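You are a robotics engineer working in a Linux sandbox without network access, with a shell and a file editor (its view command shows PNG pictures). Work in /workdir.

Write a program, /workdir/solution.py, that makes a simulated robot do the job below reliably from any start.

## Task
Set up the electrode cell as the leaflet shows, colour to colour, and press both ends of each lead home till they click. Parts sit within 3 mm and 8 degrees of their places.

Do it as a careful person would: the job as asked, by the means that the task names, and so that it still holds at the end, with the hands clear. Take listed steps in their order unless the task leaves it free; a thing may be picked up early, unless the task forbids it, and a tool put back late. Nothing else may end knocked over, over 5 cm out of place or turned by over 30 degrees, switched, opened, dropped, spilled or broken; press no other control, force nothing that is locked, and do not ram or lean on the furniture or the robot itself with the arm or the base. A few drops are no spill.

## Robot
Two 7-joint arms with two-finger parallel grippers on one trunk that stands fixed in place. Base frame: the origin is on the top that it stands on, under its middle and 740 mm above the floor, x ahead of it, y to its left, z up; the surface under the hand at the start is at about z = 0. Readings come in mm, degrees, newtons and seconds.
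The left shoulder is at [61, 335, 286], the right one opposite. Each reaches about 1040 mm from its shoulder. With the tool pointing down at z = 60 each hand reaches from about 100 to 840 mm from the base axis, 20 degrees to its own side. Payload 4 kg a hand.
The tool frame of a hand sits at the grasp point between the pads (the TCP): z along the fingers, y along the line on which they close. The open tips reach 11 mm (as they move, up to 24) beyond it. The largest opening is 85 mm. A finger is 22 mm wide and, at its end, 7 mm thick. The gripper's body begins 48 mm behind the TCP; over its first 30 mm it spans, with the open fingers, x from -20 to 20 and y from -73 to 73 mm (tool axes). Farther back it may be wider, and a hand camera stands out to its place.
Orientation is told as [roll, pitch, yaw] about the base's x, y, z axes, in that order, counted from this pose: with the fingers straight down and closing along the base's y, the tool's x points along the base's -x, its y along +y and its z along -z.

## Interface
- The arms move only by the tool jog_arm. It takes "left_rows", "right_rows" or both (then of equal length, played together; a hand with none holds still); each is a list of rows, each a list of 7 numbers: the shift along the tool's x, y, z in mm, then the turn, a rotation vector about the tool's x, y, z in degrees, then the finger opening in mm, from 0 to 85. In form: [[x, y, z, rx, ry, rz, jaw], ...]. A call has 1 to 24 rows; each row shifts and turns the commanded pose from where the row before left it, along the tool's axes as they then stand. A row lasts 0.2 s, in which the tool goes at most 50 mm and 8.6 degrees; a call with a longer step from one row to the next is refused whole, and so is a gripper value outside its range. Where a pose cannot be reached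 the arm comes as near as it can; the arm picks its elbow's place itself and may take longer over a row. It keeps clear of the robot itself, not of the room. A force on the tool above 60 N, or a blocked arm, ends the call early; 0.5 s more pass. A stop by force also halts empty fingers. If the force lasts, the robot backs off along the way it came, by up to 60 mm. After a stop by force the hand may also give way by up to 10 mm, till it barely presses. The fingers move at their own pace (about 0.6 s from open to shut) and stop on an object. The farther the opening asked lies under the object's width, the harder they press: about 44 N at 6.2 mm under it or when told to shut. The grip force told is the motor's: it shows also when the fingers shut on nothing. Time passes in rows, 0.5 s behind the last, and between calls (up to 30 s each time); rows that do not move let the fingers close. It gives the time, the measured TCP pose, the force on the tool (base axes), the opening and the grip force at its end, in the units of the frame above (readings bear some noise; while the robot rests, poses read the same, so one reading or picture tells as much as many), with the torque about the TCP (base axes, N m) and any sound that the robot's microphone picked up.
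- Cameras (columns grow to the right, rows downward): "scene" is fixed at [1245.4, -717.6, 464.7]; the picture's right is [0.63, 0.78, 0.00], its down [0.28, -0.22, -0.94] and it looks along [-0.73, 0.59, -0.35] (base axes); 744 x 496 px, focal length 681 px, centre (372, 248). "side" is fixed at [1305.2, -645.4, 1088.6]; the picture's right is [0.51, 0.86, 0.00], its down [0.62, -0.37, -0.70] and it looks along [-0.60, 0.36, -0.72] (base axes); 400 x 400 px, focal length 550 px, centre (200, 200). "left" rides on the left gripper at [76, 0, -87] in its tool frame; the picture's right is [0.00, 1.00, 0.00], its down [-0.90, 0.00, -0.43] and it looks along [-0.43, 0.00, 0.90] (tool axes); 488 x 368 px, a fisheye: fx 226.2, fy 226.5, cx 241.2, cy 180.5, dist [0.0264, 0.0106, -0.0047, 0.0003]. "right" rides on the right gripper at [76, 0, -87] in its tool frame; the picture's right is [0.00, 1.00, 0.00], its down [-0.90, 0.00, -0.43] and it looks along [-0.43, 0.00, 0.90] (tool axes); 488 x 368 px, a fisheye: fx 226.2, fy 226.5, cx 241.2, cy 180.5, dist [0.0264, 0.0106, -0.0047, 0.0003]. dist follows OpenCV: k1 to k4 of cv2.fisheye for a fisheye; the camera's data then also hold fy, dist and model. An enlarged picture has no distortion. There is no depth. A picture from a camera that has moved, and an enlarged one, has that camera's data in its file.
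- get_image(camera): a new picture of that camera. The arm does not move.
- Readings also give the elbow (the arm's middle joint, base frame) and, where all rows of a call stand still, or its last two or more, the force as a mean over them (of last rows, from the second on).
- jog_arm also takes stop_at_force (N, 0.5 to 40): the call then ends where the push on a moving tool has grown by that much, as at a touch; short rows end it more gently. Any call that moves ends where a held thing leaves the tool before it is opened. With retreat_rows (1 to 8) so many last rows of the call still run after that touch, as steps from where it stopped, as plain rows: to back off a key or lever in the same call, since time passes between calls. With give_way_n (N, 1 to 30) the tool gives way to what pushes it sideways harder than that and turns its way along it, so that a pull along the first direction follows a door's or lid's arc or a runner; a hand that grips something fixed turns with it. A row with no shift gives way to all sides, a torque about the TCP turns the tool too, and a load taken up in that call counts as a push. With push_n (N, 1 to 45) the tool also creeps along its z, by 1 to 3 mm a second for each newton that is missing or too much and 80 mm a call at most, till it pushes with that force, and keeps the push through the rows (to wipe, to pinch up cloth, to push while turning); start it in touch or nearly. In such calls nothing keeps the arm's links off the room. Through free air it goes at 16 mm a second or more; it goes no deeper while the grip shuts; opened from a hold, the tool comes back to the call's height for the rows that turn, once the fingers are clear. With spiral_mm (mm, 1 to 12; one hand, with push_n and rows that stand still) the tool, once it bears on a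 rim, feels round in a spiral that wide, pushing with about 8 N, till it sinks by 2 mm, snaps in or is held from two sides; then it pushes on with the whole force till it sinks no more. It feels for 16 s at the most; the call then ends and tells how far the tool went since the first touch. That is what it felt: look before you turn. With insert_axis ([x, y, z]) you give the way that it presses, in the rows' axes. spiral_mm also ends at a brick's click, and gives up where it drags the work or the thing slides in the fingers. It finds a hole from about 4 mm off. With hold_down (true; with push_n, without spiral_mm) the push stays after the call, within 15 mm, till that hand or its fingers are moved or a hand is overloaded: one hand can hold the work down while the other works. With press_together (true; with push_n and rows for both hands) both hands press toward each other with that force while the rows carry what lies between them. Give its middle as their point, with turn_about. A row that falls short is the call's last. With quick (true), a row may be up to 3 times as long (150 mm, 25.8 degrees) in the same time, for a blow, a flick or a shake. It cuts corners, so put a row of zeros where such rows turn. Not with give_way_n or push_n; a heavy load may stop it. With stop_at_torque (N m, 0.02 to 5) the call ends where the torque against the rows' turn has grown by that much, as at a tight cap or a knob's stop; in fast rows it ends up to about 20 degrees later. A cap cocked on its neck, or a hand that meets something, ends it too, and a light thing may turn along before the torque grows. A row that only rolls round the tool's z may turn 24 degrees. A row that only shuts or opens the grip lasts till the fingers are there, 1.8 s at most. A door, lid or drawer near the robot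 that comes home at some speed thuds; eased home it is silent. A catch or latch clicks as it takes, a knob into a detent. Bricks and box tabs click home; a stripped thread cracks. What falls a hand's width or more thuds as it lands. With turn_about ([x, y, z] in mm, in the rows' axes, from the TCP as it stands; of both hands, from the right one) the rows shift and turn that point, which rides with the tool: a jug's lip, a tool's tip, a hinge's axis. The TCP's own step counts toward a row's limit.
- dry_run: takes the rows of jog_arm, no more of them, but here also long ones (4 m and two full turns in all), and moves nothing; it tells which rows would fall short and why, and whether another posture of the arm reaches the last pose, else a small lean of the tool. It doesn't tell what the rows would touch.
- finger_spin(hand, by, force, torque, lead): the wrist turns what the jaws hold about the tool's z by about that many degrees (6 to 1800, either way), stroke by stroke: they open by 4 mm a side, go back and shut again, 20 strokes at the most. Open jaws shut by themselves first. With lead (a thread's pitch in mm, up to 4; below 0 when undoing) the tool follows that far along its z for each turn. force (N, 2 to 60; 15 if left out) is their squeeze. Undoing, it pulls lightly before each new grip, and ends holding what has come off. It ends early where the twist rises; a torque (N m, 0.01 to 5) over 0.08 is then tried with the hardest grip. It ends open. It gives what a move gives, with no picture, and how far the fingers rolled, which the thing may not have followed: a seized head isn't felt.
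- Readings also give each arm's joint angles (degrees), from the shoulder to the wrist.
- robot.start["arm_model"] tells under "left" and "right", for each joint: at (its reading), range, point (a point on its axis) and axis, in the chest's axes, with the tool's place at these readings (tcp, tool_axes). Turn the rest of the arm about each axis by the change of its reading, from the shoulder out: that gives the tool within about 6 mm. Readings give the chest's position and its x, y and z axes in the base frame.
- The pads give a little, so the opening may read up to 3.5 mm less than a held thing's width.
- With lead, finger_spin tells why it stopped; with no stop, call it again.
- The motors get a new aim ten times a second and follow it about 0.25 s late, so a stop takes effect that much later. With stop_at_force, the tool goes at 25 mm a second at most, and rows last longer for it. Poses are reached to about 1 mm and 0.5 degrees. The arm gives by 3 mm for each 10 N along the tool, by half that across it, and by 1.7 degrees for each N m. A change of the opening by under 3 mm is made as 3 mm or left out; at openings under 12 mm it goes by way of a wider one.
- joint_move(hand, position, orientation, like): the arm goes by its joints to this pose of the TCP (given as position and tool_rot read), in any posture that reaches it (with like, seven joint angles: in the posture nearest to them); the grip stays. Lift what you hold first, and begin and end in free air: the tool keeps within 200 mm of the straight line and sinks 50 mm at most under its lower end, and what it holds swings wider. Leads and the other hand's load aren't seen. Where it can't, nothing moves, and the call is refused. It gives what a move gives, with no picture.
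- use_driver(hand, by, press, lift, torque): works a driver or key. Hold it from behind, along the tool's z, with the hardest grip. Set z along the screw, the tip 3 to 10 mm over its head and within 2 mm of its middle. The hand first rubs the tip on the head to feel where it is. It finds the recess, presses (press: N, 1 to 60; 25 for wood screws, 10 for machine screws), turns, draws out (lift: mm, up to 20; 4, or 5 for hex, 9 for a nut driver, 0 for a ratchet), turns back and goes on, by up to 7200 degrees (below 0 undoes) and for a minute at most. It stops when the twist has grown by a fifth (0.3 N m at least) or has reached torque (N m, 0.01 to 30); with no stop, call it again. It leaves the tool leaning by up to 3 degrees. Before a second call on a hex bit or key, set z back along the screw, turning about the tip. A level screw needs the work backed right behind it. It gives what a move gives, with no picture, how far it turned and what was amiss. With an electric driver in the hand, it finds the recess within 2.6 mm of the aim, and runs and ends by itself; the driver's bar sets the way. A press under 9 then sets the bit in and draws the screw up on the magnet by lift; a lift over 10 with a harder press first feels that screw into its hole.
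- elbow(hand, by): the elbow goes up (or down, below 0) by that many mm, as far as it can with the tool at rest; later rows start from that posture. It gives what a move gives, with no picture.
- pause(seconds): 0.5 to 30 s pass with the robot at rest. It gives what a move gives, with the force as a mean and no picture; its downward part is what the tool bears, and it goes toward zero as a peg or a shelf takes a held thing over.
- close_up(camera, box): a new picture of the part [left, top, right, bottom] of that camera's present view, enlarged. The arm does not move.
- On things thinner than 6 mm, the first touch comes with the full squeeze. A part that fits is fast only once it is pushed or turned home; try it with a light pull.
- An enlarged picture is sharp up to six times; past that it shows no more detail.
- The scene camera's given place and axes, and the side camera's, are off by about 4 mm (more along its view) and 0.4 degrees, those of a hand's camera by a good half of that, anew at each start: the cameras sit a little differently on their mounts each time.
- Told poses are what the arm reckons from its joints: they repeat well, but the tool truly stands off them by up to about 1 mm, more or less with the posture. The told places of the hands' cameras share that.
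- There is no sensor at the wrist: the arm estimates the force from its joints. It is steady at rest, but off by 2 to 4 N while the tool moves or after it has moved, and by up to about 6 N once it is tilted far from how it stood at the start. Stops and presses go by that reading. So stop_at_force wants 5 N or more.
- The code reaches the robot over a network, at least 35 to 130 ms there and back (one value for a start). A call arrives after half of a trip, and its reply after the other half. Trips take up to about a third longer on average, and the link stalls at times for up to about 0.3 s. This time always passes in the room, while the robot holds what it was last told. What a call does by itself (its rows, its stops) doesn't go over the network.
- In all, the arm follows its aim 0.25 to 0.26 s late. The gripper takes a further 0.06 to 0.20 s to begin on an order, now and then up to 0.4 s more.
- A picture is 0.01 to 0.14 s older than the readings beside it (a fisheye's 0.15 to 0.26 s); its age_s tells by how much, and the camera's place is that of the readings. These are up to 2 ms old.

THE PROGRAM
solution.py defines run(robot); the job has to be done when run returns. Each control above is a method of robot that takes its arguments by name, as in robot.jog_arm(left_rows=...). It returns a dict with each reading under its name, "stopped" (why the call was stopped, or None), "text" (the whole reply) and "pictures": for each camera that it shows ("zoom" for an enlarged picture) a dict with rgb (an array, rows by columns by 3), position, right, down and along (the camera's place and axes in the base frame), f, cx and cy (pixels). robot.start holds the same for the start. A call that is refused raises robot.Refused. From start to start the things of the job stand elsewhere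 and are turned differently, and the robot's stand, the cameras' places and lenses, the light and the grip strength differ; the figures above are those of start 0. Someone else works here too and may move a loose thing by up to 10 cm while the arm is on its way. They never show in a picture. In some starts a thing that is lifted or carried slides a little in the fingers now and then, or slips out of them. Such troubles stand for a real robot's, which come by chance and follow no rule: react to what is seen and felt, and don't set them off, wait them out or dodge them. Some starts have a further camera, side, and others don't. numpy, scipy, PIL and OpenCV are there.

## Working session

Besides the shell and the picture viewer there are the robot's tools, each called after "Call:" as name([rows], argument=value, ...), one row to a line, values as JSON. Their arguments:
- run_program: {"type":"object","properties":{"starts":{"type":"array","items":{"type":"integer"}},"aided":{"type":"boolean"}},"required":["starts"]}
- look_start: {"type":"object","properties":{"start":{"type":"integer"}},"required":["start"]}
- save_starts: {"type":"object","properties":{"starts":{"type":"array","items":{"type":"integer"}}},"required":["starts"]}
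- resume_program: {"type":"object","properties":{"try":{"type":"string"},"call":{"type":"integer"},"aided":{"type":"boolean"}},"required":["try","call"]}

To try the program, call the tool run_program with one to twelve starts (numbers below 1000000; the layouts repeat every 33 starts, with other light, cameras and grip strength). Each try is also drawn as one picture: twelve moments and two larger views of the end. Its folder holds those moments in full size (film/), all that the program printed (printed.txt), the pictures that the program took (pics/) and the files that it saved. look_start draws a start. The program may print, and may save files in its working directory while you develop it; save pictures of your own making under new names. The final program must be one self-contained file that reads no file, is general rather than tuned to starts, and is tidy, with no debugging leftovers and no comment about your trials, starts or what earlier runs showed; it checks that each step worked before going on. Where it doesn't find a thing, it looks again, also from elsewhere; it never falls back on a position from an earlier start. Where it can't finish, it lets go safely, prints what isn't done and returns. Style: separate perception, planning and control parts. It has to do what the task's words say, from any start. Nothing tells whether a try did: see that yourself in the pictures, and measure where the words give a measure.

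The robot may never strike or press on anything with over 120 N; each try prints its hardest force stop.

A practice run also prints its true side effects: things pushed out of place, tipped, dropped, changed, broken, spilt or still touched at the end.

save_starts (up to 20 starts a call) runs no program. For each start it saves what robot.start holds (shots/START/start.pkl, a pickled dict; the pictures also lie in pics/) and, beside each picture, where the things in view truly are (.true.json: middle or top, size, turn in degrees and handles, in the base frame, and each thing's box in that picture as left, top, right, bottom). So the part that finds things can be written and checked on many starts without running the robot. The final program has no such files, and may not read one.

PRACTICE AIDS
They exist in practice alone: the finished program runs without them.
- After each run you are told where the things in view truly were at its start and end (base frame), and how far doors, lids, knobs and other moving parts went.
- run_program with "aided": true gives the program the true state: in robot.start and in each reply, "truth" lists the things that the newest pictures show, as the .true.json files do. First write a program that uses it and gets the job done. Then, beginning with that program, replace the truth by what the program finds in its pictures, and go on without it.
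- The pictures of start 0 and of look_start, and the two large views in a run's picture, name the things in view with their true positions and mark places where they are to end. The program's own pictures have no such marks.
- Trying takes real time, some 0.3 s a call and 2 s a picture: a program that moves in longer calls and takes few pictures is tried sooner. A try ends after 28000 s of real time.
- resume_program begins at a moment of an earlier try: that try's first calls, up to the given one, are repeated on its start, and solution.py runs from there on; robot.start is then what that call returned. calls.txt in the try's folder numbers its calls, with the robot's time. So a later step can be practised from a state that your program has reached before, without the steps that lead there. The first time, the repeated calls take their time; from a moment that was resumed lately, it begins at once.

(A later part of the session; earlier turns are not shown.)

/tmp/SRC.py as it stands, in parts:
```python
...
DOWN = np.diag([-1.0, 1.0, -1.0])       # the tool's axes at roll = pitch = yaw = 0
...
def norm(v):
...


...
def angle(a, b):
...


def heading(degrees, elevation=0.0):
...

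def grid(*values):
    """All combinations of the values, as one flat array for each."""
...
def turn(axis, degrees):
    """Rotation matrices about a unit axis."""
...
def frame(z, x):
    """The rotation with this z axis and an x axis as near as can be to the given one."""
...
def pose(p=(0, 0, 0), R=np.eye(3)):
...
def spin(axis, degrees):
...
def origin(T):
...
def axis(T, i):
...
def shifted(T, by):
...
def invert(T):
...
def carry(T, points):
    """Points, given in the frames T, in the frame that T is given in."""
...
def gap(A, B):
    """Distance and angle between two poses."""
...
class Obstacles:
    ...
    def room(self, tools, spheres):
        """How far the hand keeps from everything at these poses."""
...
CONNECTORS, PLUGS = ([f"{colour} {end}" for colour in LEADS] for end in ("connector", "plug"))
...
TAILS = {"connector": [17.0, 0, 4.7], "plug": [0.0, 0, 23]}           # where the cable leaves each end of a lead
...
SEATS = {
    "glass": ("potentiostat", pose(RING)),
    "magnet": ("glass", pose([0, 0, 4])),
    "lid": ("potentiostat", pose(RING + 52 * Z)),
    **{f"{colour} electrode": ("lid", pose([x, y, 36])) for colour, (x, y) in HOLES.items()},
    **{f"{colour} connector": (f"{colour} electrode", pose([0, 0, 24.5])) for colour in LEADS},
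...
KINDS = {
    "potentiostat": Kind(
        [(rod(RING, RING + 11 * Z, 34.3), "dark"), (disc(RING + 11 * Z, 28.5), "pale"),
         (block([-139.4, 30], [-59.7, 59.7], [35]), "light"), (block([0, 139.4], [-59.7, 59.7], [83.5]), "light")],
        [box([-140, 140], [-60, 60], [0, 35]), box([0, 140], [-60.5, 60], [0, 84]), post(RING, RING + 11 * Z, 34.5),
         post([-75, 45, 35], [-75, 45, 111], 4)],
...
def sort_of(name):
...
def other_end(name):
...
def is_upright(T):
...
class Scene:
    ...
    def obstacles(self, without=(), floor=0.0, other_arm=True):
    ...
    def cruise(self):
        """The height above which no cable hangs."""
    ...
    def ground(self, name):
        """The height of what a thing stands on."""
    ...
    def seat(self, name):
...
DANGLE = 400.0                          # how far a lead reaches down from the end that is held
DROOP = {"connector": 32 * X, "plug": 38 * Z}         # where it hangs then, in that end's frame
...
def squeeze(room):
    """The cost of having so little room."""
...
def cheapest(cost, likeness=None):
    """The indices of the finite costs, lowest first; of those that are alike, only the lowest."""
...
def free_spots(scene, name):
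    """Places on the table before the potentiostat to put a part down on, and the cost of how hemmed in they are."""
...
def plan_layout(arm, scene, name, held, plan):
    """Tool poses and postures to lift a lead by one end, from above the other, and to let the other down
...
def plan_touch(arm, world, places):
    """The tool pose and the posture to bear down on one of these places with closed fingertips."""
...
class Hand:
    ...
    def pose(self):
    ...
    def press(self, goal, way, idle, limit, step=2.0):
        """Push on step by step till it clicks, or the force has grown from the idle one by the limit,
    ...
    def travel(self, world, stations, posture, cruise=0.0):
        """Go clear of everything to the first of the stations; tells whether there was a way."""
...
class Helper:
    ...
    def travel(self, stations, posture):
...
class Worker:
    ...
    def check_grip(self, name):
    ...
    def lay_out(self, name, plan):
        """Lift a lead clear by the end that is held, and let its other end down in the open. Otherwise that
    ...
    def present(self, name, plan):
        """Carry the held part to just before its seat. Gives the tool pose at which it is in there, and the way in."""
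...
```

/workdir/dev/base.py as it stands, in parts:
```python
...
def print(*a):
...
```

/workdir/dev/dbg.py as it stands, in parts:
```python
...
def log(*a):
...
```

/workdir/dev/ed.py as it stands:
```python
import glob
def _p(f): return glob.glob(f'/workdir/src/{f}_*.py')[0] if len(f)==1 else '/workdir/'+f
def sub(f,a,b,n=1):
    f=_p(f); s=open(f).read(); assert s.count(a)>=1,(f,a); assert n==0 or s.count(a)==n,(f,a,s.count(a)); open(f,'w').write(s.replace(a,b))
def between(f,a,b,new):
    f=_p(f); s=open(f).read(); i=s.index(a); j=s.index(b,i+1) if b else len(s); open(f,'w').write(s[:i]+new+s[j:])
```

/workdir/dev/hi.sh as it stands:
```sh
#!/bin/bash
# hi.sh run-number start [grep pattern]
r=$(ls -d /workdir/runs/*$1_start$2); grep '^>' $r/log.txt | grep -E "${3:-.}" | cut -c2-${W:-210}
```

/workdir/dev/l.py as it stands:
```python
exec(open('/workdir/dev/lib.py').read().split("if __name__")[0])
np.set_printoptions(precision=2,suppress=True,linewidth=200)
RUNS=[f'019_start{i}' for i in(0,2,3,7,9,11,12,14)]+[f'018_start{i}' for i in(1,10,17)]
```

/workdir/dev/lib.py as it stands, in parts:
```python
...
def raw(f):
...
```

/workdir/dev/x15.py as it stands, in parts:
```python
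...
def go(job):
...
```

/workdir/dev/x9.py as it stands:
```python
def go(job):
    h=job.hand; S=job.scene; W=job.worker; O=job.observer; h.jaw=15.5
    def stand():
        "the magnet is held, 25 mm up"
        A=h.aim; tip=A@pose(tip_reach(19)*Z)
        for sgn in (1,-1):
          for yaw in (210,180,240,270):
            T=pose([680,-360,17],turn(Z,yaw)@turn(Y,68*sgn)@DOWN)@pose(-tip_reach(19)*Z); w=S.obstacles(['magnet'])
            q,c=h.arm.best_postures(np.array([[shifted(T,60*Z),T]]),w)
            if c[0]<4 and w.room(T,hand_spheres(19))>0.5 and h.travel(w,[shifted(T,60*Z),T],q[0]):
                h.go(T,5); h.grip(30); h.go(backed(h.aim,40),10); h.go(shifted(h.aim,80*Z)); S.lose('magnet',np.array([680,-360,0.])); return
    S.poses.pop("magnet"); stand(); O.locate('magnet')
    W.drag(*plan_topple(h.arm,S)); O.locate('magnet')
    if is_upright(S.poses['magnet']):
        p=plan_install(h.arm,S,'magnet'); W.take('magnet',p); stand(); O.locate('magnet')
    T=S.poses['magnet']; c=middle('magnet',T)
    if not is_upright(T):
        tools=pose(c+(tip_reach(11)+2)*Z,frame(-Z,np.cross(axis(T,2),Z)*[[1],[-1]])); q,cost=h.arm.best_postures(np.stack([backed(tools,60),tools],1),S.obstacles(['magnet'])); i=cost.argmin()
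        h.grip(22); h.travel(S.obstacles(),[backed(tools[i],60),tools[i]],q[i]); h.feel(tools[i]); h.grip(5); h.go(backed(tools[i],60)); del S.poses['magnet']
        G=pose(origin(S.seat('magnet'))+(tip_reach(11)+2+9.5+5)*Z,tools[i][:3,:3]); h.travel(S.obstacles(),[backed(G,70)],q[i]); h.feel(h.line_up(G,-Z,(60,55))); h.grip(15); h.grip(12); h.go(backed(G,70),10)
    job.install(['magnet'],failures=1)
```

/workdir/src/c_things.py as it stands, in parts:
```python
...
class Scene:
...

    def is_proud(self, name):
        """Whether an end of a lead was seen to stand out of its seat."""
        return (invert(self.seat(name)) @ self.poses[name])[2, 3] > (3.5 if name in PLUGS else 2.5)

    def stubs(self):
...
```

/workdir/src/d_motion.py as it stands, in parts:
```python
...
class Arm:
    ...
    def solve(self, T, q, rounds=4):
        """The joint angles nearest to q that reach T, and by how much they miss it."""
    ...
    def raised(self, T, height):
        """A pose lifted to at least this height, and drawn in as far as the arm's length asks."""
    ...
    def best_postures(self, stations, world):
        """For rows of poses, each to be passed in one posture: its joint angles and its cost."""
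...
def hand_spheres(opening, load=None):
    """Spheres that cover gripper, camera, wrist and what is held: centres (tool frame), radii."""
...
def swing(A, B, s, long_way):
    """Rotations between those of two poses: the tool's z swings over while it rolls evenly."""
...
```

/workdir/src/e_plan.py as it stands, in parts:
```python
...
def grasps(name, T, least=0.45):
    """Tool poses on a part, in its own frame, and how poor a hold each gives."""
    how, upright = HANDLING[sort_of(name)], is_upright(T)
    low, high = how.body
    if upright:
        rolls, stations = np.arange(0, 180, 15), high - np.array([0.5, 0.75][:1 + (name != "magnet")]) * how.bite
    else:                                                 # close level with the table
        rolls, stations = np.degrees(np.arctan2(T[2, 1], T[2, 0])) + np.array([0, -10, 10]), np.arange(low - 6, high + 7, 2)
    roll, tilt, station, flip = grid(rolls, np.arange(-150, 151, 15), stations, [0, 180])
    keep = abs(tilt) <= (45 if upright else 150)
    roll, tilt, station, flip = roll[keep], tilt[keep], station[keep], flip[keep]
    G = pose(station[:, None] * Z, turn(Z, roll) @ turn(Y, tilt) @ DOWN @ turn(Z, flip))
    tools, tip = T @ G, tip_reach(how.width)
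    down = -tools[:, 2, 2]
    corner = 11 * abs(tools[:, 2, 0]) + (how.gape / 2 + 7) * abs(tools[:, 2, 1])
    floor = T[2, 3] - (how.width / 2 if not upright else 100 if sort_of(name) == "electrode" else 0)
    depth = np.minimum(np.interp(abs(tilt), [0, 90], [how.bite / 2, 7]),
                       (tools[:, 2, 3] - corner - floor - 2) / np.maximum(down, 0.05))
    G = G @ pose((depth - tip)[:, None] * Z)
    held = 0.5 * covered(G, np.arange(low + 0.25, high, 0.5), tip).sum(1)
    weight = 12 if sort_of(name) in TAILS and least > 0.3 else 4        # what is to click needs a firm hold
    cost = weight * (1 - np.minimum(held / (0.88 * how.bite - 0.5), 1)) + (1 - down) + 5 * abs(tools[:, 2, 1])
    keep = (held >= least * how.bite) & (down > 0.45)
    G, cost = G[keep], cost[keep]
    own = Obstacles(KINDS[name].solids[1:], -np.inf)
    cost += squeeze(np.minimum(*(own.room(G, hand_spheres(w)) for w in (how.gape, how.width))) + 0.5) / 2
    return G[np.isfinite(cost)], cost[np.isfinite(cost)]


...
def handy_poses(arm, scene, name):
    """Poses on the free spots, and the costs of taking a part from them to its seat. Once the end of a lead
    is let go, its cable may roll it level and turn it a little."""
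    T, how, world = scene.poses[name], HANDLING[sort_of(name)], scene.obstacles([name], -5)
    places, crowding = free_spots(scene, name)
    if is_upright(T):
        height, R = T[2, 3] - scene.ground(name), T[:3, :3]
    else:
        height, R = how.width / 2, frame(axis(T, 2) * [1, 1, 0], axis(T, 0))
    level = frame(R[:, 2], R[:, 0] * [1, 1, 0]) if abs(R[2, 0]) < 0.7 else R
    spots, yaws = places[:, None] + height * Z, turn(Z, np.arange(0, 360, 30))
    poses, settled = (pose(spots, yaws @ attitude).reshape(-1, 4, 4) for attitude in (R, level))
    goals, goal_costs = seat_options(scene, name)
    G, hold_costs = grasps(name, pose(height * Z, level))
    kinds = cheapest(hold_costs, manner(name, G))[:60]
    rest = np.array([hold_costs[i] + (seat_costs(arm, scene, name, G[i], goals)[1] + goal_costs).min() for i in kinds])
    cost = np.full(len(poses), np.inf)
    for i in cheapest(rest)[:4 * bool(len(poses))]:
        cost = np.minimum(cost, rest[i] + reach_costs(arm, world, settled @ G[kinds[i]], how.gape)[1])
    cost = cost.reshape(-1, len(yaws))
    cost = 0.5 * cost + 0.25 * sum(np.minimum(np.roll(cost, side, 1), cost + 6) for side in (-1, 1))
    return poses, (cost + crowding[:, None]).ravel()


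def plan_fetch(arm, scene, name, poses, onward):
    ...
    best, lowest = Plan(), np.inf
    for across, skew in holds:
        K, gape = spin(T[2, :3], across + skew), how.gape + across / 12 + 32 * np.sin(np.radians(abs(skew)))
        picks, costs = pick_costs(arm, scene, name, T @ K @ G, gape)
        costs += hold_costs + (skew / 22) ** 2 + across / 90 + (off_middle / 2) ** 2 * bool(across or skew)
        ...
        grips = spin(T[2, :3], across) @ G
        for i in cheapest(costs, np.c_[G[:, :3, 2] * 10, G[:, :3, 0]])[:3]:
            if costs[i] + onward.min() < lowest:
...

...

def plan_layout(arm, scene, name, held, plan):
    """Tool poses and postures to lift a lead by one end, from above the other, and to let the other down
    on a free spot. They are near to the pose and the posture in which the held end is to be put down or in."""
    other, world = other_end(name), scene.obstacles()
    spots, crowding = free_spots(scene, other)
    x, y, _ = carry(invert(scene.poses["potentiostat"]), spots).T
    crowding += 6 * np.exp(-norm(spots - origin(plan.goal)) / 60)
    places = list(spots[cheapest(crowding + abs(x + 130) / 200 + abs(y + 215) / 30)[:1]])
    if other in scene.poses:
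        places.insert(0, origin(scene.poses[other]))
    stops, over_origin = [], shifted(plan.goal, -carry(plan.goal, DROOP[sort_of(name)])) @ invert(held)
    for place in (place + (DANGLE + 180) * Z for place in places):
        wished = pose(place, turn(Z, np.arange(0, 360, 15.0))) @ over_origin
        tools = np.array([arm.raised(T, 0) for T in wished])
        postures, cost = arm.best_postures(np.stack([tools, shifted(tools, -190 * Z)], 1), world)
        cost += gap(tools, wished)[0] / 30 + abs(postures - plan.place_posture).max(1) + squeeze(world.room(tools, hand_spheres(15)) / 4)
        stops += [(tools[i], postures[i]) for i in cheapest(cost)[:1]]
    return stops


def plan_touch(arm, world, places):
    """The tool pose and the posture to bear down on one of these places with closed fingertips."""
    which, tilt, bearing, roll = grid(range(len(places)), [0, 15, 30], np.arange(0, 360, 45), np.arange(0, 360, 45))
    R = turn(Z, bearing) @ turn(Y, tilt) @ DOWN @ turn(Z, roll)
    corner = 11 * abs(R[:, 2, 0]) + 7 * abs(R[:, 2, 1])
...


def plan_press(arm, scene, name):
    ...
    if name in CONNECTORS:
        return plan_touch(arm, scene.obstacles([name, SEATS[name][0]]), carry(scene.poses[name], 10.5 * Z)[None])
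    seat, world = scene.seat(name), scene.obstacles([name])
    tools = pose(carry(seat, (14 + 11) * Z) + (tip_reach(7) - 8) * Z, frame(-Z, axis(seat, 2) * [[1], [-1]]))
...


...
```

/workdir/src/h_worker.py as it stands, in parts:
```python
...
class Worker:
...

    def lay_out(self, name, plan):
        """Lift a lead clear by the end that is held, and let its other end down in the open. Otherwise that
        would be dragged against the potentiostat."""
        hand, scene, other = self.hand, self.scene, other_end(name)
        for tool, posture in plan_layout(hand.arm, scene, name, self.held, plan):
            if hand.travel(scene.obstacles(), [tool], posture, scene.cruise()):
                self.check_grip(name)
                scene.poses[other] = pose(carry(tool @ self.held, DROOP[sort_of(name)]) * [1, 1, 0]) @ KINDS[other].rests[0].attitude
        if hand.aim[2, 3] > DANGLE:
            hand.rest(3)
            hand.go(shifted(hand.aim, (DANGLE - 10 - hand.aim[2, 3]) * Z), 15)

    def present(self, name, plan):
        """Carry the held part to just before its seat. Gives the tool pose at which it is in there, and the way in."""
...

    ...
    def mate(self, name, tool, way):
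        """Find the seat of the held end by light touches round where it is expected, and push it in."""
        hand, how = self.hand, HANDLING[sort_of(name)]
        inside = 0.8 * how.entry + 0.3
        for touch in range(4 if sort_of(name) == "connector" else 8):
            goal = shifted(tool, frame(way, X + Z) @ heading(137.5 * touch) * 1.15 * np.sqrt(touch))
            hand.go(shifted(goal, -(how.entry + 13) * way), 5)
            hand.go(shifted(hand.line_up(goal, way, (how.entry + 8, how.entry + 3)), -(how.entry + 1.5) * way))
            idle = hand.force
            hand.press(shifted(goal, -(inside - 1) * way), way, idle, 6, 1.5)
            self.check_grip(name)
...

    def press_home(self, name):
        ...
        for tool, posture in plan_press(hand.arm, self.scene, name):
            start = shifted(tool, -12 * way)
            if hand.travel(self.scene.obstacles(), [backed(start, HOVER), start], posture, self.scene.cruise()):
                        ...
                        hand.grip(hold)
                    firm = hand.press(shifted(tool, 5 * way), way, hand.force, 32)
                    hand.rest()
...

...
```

```bash
cd /workdir; python3 dev/ov.py 3 0.9 048_60:0437,0438,0442,0446,0494,0543 2>&1 | tail -3; python3 dev/tr.py 048_60 400 720 "be,bc,cl" | cut -c1-140
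```

```text
0402_inspect_end-blue-c cl[455,-106,98]t0 be[468,-105,106]t0 bc[630,-336,7]t90
0423_sight-blue-connect bc[464,-106,173]t8
0486_sight-blue-connect be[468,-105,123]t1
0594_check-blue-connect cl[503,-194,64]t148 be[543,-237,6]t90 bc[630,-333,7]t90
0633_inspect_end-blue-c bc[635,-330,7]t90
0655_sight-blue-connect be[550,-221,6]t90 bc[464,-106,175]t1
0688_check-blue-connect bc[500,-71,44]t90
0719_check-green-connec be[548,-226,6]t90
```

View /tmp/v.png

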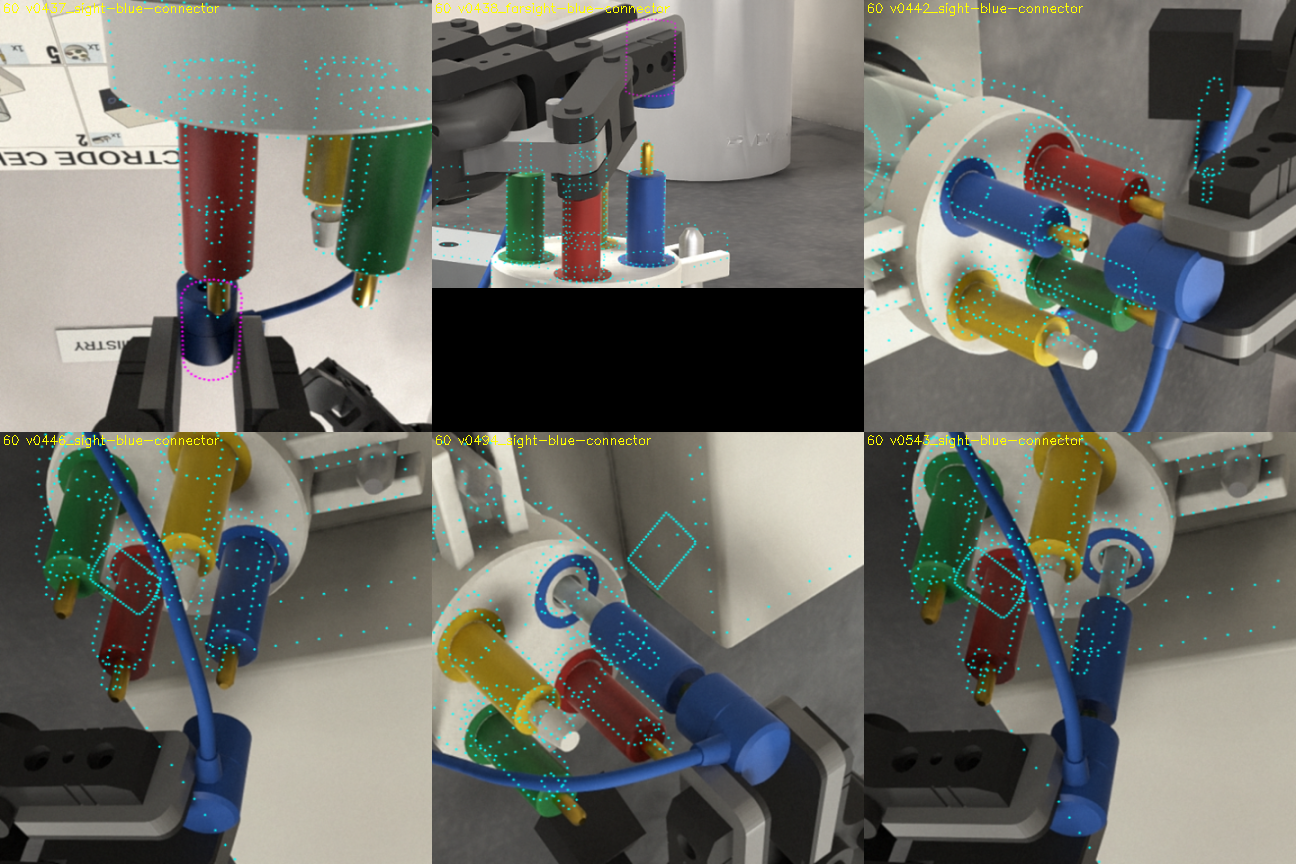

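```bash
cd /workdir; cat > dev/t36.py <<'EOF'
exec(open('/workdir/dev/l.py').read())
import re
rows=[]
for run in sorted(glob.glob('runs/04[28]_*')):
    L=open(run+'/log.txt').read().split('\n')
    for l in L:
        m=re.match(r'> *#(\d+) sight (\w+ connector) = \[([^\]]*)\]',l)
        if not m: continue
        n,name=int(m[1]),m[2]; post=np.array(m[3].split(),float)
        F=[f for f in sorted(glob.glob(run+'/v/v*_sight*.pkl')) if n-25<int(os.path.basename(f)[1:5])<=n]
        d=raw(F[-1]); own=[raw(f) for f in F]; own=[x for x in own if x['hand'] in('left','right') and x['opening']<20]
        if not own: continue
        o=own[-1]; t=d['truth'][name]; e=d['truth'][name.split()[0]+' electrode']; E=d['poses'][name.split()[0]+' electrode']
        true=t['centre'][2]-e['centre'][2]-42
        f=lambda p:carry(o['tool'],p)[2]-E[2,3]-24.5
        rows.append((run[5:],n,name[:3],t['tilt'],round(f(origin(o['held']))-true,1),round(f(post)-true,1),round(angle(axis(o['tool'],2),-Z))))
A=np.array([r[3:] for r in rows],float); ok=A[:,0]<12
print(len(rows),'prior',A[ok,1].mean(),A[ok,1].std(),'post',A[ok,2].mean(),A[ok,2].std())
for r in rows:
    if r[3]<12 and max(abs(r[4]),abs(r[5]))>1.9: print(r)
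EOF
python3 dev/t36.py
```

```text
80 prior 1.415277777777778 24.36397990044948 post 1.8791666666666664 24.325980267447026
('042_start10', 1007, 'gre', 9, np.float64(72.9), np.float64(72.7), 60)
('042_start10', 1186, 'red', 9, np.float64(128.9), np.float64(129.0), 35)
('042_start16', 342, 'blu', 2, np.float64(1.1), np.float64(2.0), 51)
('042_start16', 440, 'gre', 6, np.float64(1.8), np.float64(2.1), 75)
('042_start16', 447, 'gre', 1, np.float64(3.8), np.float64(1.9), 82)
('042_start37', 372, 'gre', 8, np.float64(-0.8), np.float64(2.2), 89)
('042_start39', 556, 'red', 3, np.float64(-2.1), np.float64(0.1), 75)
('042_start39', 644, 'blu', 9, np.float64(6.2), np.float64(1.3), 29)
('048_start49', 1068, 'red', 2, np.float64(13.5), np.float64(13.1), 76)
('048_start49', 1087, 'red', 2, np.float64(13.3), np.float64(13.6), 75)
('048_start54', 464, 'gre', 1, np.float64(-0.5), np.float64(2.8), 90)
('048_start56', 608, 'red', 2, np.float64(0.9), np.float64(2.6), 76)
('048_start59', 418, 'blu', 6, np.float64(3.0), np.float64(0.9), 90)
('048_start59', 506, 'blu', 2, np.float64(1.1), np.float64(2.2), 86)
('048_start60', 434, 'blu', 8, np.float64(1.9), np.float64(4.6), 90)
('048_start60', 446, 'blu', 1, np.float64(4.3), np.float64(4.6), 97)
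('048_start60', 494, 'blu', 1, np.float64(21.1), np.float64(21.3), 98)
('048_start60', 543, 'blu', 1, np.float64(21.8), np.float64(21.6), 98)
('048_start60', 665, 'blu', 1, np.float64(-99.5), np.float64(-100.0), 75)
('048_start60', 1172, 'blu', 4, np.float64(-98.2), np.float64(-97.6), 60)
('048_start61', 528, 'red', 2, np.float64(0.3), np.float64(2.5), 91)
```

```bash
cd /workdir; W=175 dev/hi.sh 048 84 "" | sed -n '/#573 fetch/,$p' | grep -v "share\|ends\|park\|refine\|plan_" | sed 's/z\[[^t]*true/ true/' | cut -c1-150 | head -30;  W=175 dev/hi.sh 048 49 "" | sed -n '/#271 inspect_end/,/#316/p' | grep -v "share\|park\|refine" | cut -c1-170; python3 dev/tr.py 048_49 250 420 "gc,gp,rc,rp,p" | cut -c1-170
```

```text
 #573 fetch red connector  
 #582 inspect_end red connector = True [ 618.  -242.8    7.2] true#582 [619, -247, 9] y-61 t90 
 #591 take red connector TROUBLE something is under the fingers true#591 [619, -243, 8] y-137 t90
#591 attempt red connector TROUBLE something is under the fingers true#591 [619, -243, 8] y-137 t90
 #603 check red connector = False [ 618.8 -243.4    7.3] true#603 [619, -243, 8] y-137 t90 
 #612 inspect_end red connector = True [ 622.3 -239.8    7.5] true#612 [619, -243, 8] y-137 t90 
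  #621 take red connector  
   #630 let_go red connector  [ 631.5 -255.9    7.9] true#630 [629, -269, 6] y-160 t90 
  #630 put_down red connector  
 #630 fetch red connector  
 #639 inspect_end red connector = True [ 633.4 -266.5    6.5] true#639 [629, -269, 6] y-160 t90 
 #648 take red connector  
 #653 lay_out red connector  
  #668 sight red connector = [ 6.2 -4.1 23.6]z[-0.99, 0.0, 0.14]y-86.7 
   sight moved [-1.3 -4.1  0.1] 8deg err [-0.4  0.3] true tilt 8 believed 8
  #678 sight red connector = [ 5.5 -4.5 24. ]z[-0.99, 0.01, 0.15]y-86.5 
   sight moved [-0.6 -0.4  0.4] 1deg err [-0.6  0.4] true tilt 1 believed 1
     press [-0.7  0.1 -0. ] 3.9:0 2.7:2 1.7:3 1.2:4 0.4:5 -1.0:5
     press [-0.2  0.4  0. ] 10.3:5 9.3:8 8.8:11 8.2:12 4.4:11!
  #697 let_go red connector  [ 521.4 -128.7  148.7] true#697 [520, -131, 148] y46 t3 
 #697 insert red connector = True cpu4
 #703 check red connector = True [ 522.5 -133.9  152.4] true#703 [520, -131, 148] y46 t3 
     press [-0.4  0.1 -0. ] 14.0:-2 11.9:-0 9.8:-1 7.0:-1 6.1:-0 3.3:-0 1.6:-1 0.2:-0 -0.0:2
 #723 press_home red connector = False 
#723 attempt red connector TROUBLE the red connector doesn't click true#723 [520, -131, 148] y45 t3
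 #727 check red connector = True [ 517.4 -130.1  151.3] true#727 [520, -131, 148] y45 t3 
     press [0.1 0.6 0. ] 1.0:1 0.5:5 0.4:7 0.5:11 0.4:14 0.3:17 0.2:21 0.1:24 -0.2:27
 #754 press_home red connector = False 
#754 attempt red connector TROUBLE the red connector doesn't click true#754 [521, -131, 148] y45 t3
 #758 check red connector = True [ 518.  -129.8  151.7] true#758 [521, -131, 148] y45 t3 
#271 inspect_end red connector = True [ 590.  -322.5    7.5]z[-0.4, 0.91, -0.07]y-155.6 d[-3.5  1.3 -0.2] true#271 [587, -324, 7] y-156 t90 
      ends ['green plug']  WEDGED {'red connector', 'green connector'} [35, 149, 216]
 #280 inspect_end green plug = True [ 715.9 -290.8    6. ]z[0.96, -0.27, 0.05]y75.1 d[-2.5  1.3 -0. ] true#280 [714, -291, 6] y-109 t90 
 #280 plan_fetch green plug = Plan(5.0 tilt 90 G[ 6.2 19.6  9. ] to [ 699.8 -332.4    6. ]z[0.96, -0.27, 0.0]y74.2) 
  #289 take green plug  
  #289 lay_out green plug  
   #298 let_go green plug  [ 699.5 -331.9    9.3]z[0.96, -0.27, 0.01]y74.6  true#298 [694, -332, 6] y76 t90 
  #298 put_down green plug  
 #298 fetch green plug  
#298 shake_out green plug  cpu4
      ends ['blue connector']  WEDGED {'red connector', 'green connector'} [108, 14, 11]
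#307 inspect_end blue connector = True [497.2  -1.9   7. ]z[0.83, -0.56, 0.03]y55.9 d[18.7 -5.1 -0.3] true#307 [499, 0, 8] y58 t90 
      ends []  WEDGED {'red connector', 'green connector'} [116, 30, 17]
#316 inspect_end green connector = False [624.2 -17.    7.3]z[0.46, 0.89, 0.01]y152.8  true#316 [660, 2, 11] y-59 t90 
0250_inspect_end-blue-c gc[456,-118,65]t0 gc[622,-16,8]t90 gp[714,-291,6]t90 rc[587,-324,7]t90 rp[811,-239,6]t90 p[530,-118,56]t0
0301_inspect_end-blue-c gc[490,-120,65]t0 gc[660,2,11]t90 gp[694,-332,6]t90 rc[605,-168,9]t89 rp[790,-226,6]t90 p[564,-102,56]t0
```

```bash
cd /workdir; sed -n '/#280 plan_fetch/,/#298 let_go/p' runs/048_start49/log.txt | cut -c1-220; RAW=1 python3 dev/ov.py 3 0.9 048_49:0274,0277,0280,0284,0301,0310 2>&1 | tail -3
```

```text
> #280 plan_fetch green plug = Plan(5.0 tilt 90 G[ 6.2 19.6  9. ] to [ 699.8 -332.4    6. ]z[0.96, -0.27, 0.0]y74.2) 
  #281 t440.1 jog_a r1 [621.5, -272.6, 142.0] [-30, 4, 113] F [-1.1, -2.4, -0.3] o 20.7  
  #282 t442.8 jog_a r10 [720.1, -292.6, 86.4] [0, 3, 164] F [0.1, -2.6, 1.0] o 20.7  
>      share 0.62
>   #284 refine green plug = True [ 715.5 -290.5    6. ]z[0.96, -0.26, 0.05]y75.6 d[-0.5  0.3  0. ] true#284 [714, -291, 6] y-109 t90 
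  #285 t445.5 jog_a r5 [720.8, -292.1, 62.5] [0, 3, 164] F [-0.5, -2.5, 1.9] o 20.7 {'stop_at_force': 6.0} 
  #286 t446.9 jog_a r4 [722.4, -292.2, 46.5] [0, 3, 164] F [0.1, -2.2, 0.5] o 20.7 {'stop_at_force': 6.0} 
  #287 t449.0 jog_a r8 [723.4, -292.5, 27.4] [0, 3, 164] F [-0.8, -3.6, 1.5] o 20.7 {'stop_at_force': 6.0} 
  #288 t450.2 jog_a r1 [722.3, -283.2, 26.9] [-1, 2, 165] F [-3.4, 7.9, 0.8] o 12.0  
  #289 t452.4 jog_a r8 [721.3, -281.4, 60.8] [-1, 2, 165] F [-2.7, 8.8, -2.1] o 12.0 {'stop_at_force': 12} 
>  #289 take green plug  
>  #289 lay_out green plug  
  #290 t453.3 jog_a r2 [705.7, -339.9, 63.1] [-1, 0, 164] F [-0.4, 3.2, -0.2] o 12.0  
  #291 t454.3 jog_a r2 [706.0, -341.1, 57.9] [0, 0, 164] F [0.4, 1.3, 0.8] o 12.0 {'stop_at_force': 6.0} 
  #292 t455.2 jog_a r2 [705.8, -338.5, 51.9] [0, 0, 164] F [-0.3, -1.1, 0.4] o 12.0 {'stop_at_force': 6.0} 
  #293 t458.6 jog_a r14 [705.6, -334.4, 26.8] [-1, 0, 164] F [-0.5, -1.8, 4.5] o 12.0 {'stop_at_force': 6.0} 
  #294 t459.4 jog_a r1 [704.8, -333.7, 29.9] [-1, 0, 164] F [0.4, -1.3, 0.8] o 11.5  
  #295 t460.3 jog_a r1 [704.8, -333.7, 29.8] [-1, 0, 164] F [0.5, -1.2, 0.9] o 24.1  
  #296 t461.6 jog_a r3 [705.3, -333.6, 50.2] [-1, 0, 164] F [-0.1, -2.0, -0.2] o 24.1  
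  #297 t462.4 jog_a r1 [704.6, -334.4, 79.2] [-1, 0, 164] F [-1.1, -1.7, 0.5] o 24.1  
  #298 t463.3 jog_a r1 [705.1, -334.2, 79.7] [-1, 0, 164] F [-0.7, -2.0, 1.3] o 44.8  
>   #298 let_go green plug  [ 699.5 -331.9    9.3]z[0.96, -0.27, 0.01]y74.6  true#298 [694, -332, 6] y76 t90 
```

View /tmp/v.png

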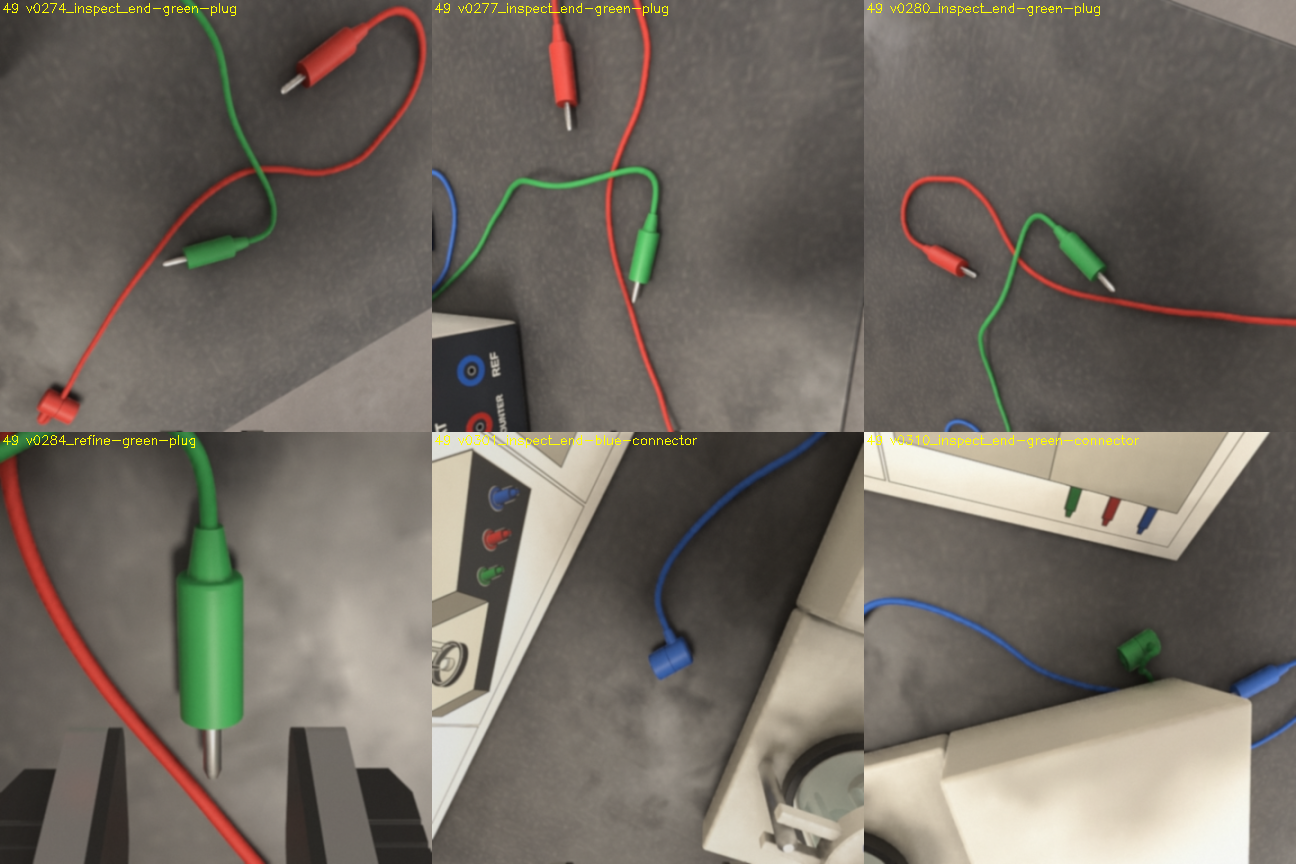

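```bash
cd /workdir; sed -n '/def raised/,/^$/p;/^def plan_route/,/^def plan_escape/p' src/d_motion.py; sed -n '/^def straight/,/^$/p' src/a_geometry.py; python3 dev/t33.py 048 2>&1 | tail -32 | cut -c1-120
```

```text
    def raised(self, T, height):
        """A pose lifted to at least this height, and drawn in as far as the arm's length asks."""
        T = shifted(T, Z * max(0.0, height - T[2, 3]))
        reach = origin(T) - self.WRIST * axis(T, 2) - self.shoulder
        excess = norm(reach[:2]) - np.sqrt(max((self.UPPER + self.FORE - 13) ** 2 - reach[2] ** 2, 0))
        return shifted(T, -unit(reach * [1, 1, 0]) * max(excess, 0))

def plan_route(arm, world, spheres, start, q, stations, posture, cruise):
    """Ways to the first of the stations, from where the arm can go on through the others.

    Each way is a list of legs: (poses, None) for rows, (pose, joint angles) for a joint move.
    """
    goal = stations[0]
    onward = np.concatenate([[goal]] + [straight(a, b) for a, b in zip(stations, stations[1:])])
    need = np.minimum(12.0, world.room(np.array([start, goal]), spheres) - 1)
    below = max((spheres[1] - spheres[0] @ T[2, :3]).max() for T in (start, goal))
    lowest = max(min(start[2, 3], goal[2, 3]), cruise + below)
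    heights = [lowest] + [h for h in (110, 160, 200, 240, 290, 350, 420, 480) if h > lowest + 15]

    def clear(tools, track=None):
        off = origin(tools)[:, None] - origin(np.array([start, goal]))
        wanted = need + 0.15 * norm(off[..., :2]) + np.minimum(0.15 * abs(off[..., 2]), np.maximum(2 - need, 0))
        wanted = np.minimum(12.0, wanted.min(1))
        return ((world.room(tools, spheres) >= wanted).all()
                and (track is None or world.clearance(*arm.spheres(track)).min() > -8))

    def vertical(A, B):
        return straight(A, B, 20) if gap(A, B)[0] > 1e-6 else np.zeros((0, 4, 4))

    for long_way in (False, True):
        tries = 0
        for height in heights:
            A, B = arm.raised(start, height), arm.raised(goal, height)
            count = int(np.ceil(max(1, gap(A, B)[0] / 21, swing(A, B, 1.0, long_way)[1] / 4)))
            s = np.arange(1, count + 1) / count
            across = pose(origin(A) + s[:, None] * (origin(B) - origin(A)), swing(A, B, s, long_way)[0])
            legs = [vertical(start, A), across, vertical(B, goal)]
            if tries < 2 and clear(np.concatenate(legs)):
                tries += 1
                rows = np.concatenate([leg[::-2][::-1] for leg in legs])
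                track = arm.follow(q, np.concatenate([rows, onward]))
                if track is not None and world.clearance(*arm.spheres(track)).min() > -8:
                    yield [(rows, None)]
                    break
    for height in heights:
        A, B = arm.raised(start, height), arm.raised(goal, height)
        up, down = vertical(start, A), vertical(B, goal)
        rise, sink = arm.follow(q, [start, *up]), arm.follow(arm.solve(goal, posture, 12)[0], [goal, *vertical(goal, B)])
        if rise is None or sink is None:
            continue
        track = np.linspace(rise[-1], sink[-1], 49)
        tools = arm.forward(track)[0]
        if clear(np.concatenate([up, tools[1:-1], down]), track):
            chord = np.linspace(origin(A), origin(B), 49)
            wide = norm(origin(tools) - chord).max() > 140 or tools[:, 2, 3].min() < min(A[2, 3], B[2, 3]) - 35
            stops = [i + abs(track[i:i + 13, 5]).clip(0, 0.3).argmax() for i in (12, 28) if wide]       # not with a straight wrist
            hops = [(tools[i], track[i]) for i in stops] + [(B, sink[-1])]
            yield [(up, None), *hops, (down, None)]


def plan_escape(arm, world, spheres, q):
def straight(A, B, step=45.0, twist=7.5):
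    """Poses on the straight way from A (left out) to B."""
    distance, degrees = gap(A, B)
    count = int(max(1, np.ceil(distance / step), np.ceil(degrees / twist)))
    s = np.arange(1, count + 1) / count
    v = rotvec(A[:3, :3].T @ B[:3, :3])
    return pose(origin(A) + s[:, None] * (origin(B) - origin(A)), A[:3, :3] @ turn(unit(v), s * degrees))

start49 red hand [-117. -174.] plug [-108. -195.] d [  9. -21.] tail 35 -> 35
Traceback (most recent call last):
  File "/workdir/dev/t33.py", line 10, in <module>
    p=np.array(eval(p[0])); n=int(m[1])
               ~~~~^^^^^^
  File "<string>", line 1
    [ 664.8 -359.   350. ]
      ^^^^^^^^^^^^^^^^^^
SyntaxError: invalid syntax. Perhaps you forgot a comma?
```

```bash
cd /workdir; cat > /tmp/e5.py <<'EOF'
exec(open('/workdir/dev/ed.py').read())
between('e','def plan_layout(','def plan_touch(','''def plan_layout(arm, scene, name, held, plan):
    """Ways to lift a lead by one end, from above the other, and to let the other down on a free spot: four tool poses
    and a posture each. They are near to the pose and the posture in which the held end is to be put down or in."""
    other, world = other_end(name), scene.obstacles()
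    spots, crowding = free_spots(scene, other)
    x, y, _ = carry(invert(scene.poses["potentiostat"]), spots).T
    crowding += 6 * np.exp(-norm(spots - origin(plan.goal)) / 60) + abs(x + 130) / 200 + abs(y + 215) / 30
    if not len(spots):
        return []
    spot = spots[crowding.argmin()]
    start = origin(scene.poses[other]) * [1, 1, 0] if other in scene.poses else spot
    places = np.array([start + 280 * Z, start + (DANGLE + 180) * Z, spot + (DANGLE + 180) * Z, spot + (DANGLE - 60) * Z])
    yaw, lean = grid(np.arange(0, 360, 15), [0, 25, 50])
    outward = turn(Z, np.degrees(np.arctan2(*(places - arm.shoulder).T[1::-1])))
    attitudes = outward @ (turn(Y, -lean) @ turn(Z, yaw) @ (plan.goal @ invert(held))[:3, :3])[:, None]
    wished = pose(places, attitudes) @ pose(-carry(held, DROOP[sort_of(name)]))
    tools = np.array([[arm.raised(T, 0) for T in stops] for stops in wished])
    postures, cost = arm.best_postures(tools[:, ::-1], world)
    cost += (gap(tools, wished)[0] @ [0, 0.005, 0.01, 0.03] + lean / 25 + abs(postures - plan.place_posture).max(1)
             + squeeze(world.room(tools, hand_spheres(15)).min(1) / 4))
    return [(tools[i], arm.solve(tools[i, 0], postures[i], 12)[0]) for i in cheapest(cost)[:5]]


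''')
between('h','    def lay_out(self, name, plan):','    def present(self','''    def lay_out(self, name, plan):
        """Lift a lead clear by the end that is held, and let its other end down in the open, slowly so that it
        doesn't swing. Otherwise that end would be dragged against the potentiostat."""
        hand, scene, other = self.hand, self.scene, other_end(name)
        for stops, posture in plan_layout(hand.arm, scene, name, self.held, plan):
            if hand.travel(scene.obstacles(), stops, posture, scene.cruise()):
                for tool in stops[1:]:
                    self.check_grip(name)
                    hand.go(tool, 14)
                    scene.poses[other] = pose(carry(tool @ self.held, DROOP[sort_of(name)]) * [1, 1, 0]) @ KINDS[other].rests[0].attitude
                return self.check_grip(name)

''')
sub('e','''    G = pose(station[:, None] * Z, turn(Z, roll) @ turn(Y, tilt) @ DOWN @ turn(Z, flip))
''','''    G = spin(X, 180 * (T[2, 2] < -0.7)) @ pose(station[:, None] * Z, turn(Z, roll) @ turn(Y, tilt) @ DOWN @ turn(Z, flip))
''')
sub('e','''    floor = T[2, 3] - (how.width / 2 if not upright else 100 if sort_of(name) == "electrode" else 0)
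''','''    floor = T[2, 3] - (how.width / 2 if not upright else {"electrode": 100, "connector": 10.5}.get(sort_of(name), 0))
''')
sub('e','''    if is_upright(T):
        height, R = T[2, 3] - scene.ground(name), T[:3, :3]
    else:
        height, R = how.width / 2, frame(axis(T, 2) * [1, 1, 0], axis(T, 0))
''','''    if not is_upright(T):
        height, R = how.width / 2, frame(axis(T, 2) * [1, 1, 0], axis(T, 0))
    elif sort_of(name) in TAILS:
        height, R = how.width / 2, frame(X, Z)
    else:
        height, R = T[2, 3] - scene.ground(name), T[:3, :3]
''')
sub('e','G[:, :3, 0]])[:3]:','G[:, :3, 0]])[:60 if name in CONNECTORS and is_upright(T) else 3]:')
sub('h','''        for touch in range(4 if sort_of(name) == "connector" else 8):
            goal = shifted(tool, frame(way, X + Z) @ heading(137.5 * touch) * 1.15 * np.sqrt(touch))
''','''        for touch, force in [*enumerate([6] * (4 if name in CONNECTORS else 8)), (0, 22)]:
            goal = shifted(tool, frame(way, X + Z) @ heading(137.5 * touch) * 1.15 * np.sqrt(touch))
''')
sub('h','way, idle, 6, 1.5)','way, idle, force, 1.5)')
sub('h','''by light touches round where it is expected, and push it in."""''','''by light touches round where it is expected, and a last firm one, and push it in."""''')
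sub('c','''    def is_proud(self, name):
        """Whether an end of a lead was seen to stand out of its seat."""
        return (invert(self.seat(name)) @ self.poses[name])[2, 3] > (3.5 if name in PLUGS else 2.5)
''','''    def standout(self, name):
        """How far an end of a lead was seen to stand out of its seat."""
        return max((invert(self.seat(name)) @ self.poses[name])[2, 3], 0)

    def is_proud(self, name):
        return self.standout(name) > (3.5 if name in PLUGS else 2.5)
''')
sub('e','''        return plan_touch(arm, scene.obstacles([name, SEATS[name][0]]), carry(scene.poses[name], 10.5 * Z)[None])
''','''        return plan_touch(arm, scene.obstacles([name, SEATS[name][0]]), carry(scene.seat(name), 10.5 * Z)[None])
''')
sub('h','start = shifted(tool, -12 * way)','start = shifted(tool, -max(12, self.scene.standout(name) + 8) * way)')
sub('h','firm = hand.press(shifted(tool, 5 * way)','firm = hand.press(shifted(tool, 7 * way)')
EOF
python3 /tmp/e5.py; sed -n '/def best_postures/,/^$/p;/def solve/,/^$/p;/def follow/,/^$/p' src/d_motion.py; R=75 python3 dev/cr.py 6 048_53:glass-cell:78,81,84,87,90,93,96,99,102,105,108,111 042_40:glass-cell:551,554,557,560,563,566
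```

```text
    def solve(self, T, q, rounds=4):
        """The joint angles nearest to q that reach T, and by how much they miss it."""
        for _ in range(rounds):
            now, points, axes = self.forward(q)
            error = np.r_[(origin(T) - origin(now)) / 300, np.radians(rotvec(T[:3, :3] @ now[:3, :3].T))]
            J = np.c_[np.cross(axes, origin(now) - points) / 300, axes].T
            step = J.T @ np.linalg.solve(J @ J.T + 3e-4 * np.eye(6), error)
            q = q + step * min(1.0, 0.3 / max(abs(step).max(), 1e-9))
        return q, 300 * norm(error)

    def follow(self, q, path, slack=3.0):
        """The joint angles along a path of poses, or None if the arm can't follow it."""
        slack = np.minimum(slack, self.slack(q) - 0.5)
        track = []
        for T in path:
            q, miss = self.solve(T, q, 3)
            if miss > 3 or (self.slack(q) < slack).any():
                return None
            track.append(q)
        return np.array(track)

    def best_postures(self, stations, world):
        """For rows of poses, each to be passed in one posture: its joint angles and its cost."""
        q, elbow = self.postures(stations)
        slack = self.slack(q).min(1)
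        wrist = origin(stations) - self.WRIST * axis(stations, 2)
        room = np.tile(world.clearance(*self.links(elbow, wrist[..., None, :])).min(1), 2)
        cost = (np.exp(-np.maximum(slack, 0) / 12).sum(-1) * 3 + np.tile(abs(self.SWIVELS), 2) / 45
                + (abs(q[:, 0, :, 4]) / 2.5) ** 4 + np.exp(-np.maximum(room, 0) / 25))
        cost[(slack.min(-1) < 6) | (room < 0) | (np.ptp(q, axis=1).max(-1) > 1.2)] = np.inf
        best, rows = cost.argmin(1), np.arange(len(q))
        return q[rows, 0, best], cost[rows, best]
```

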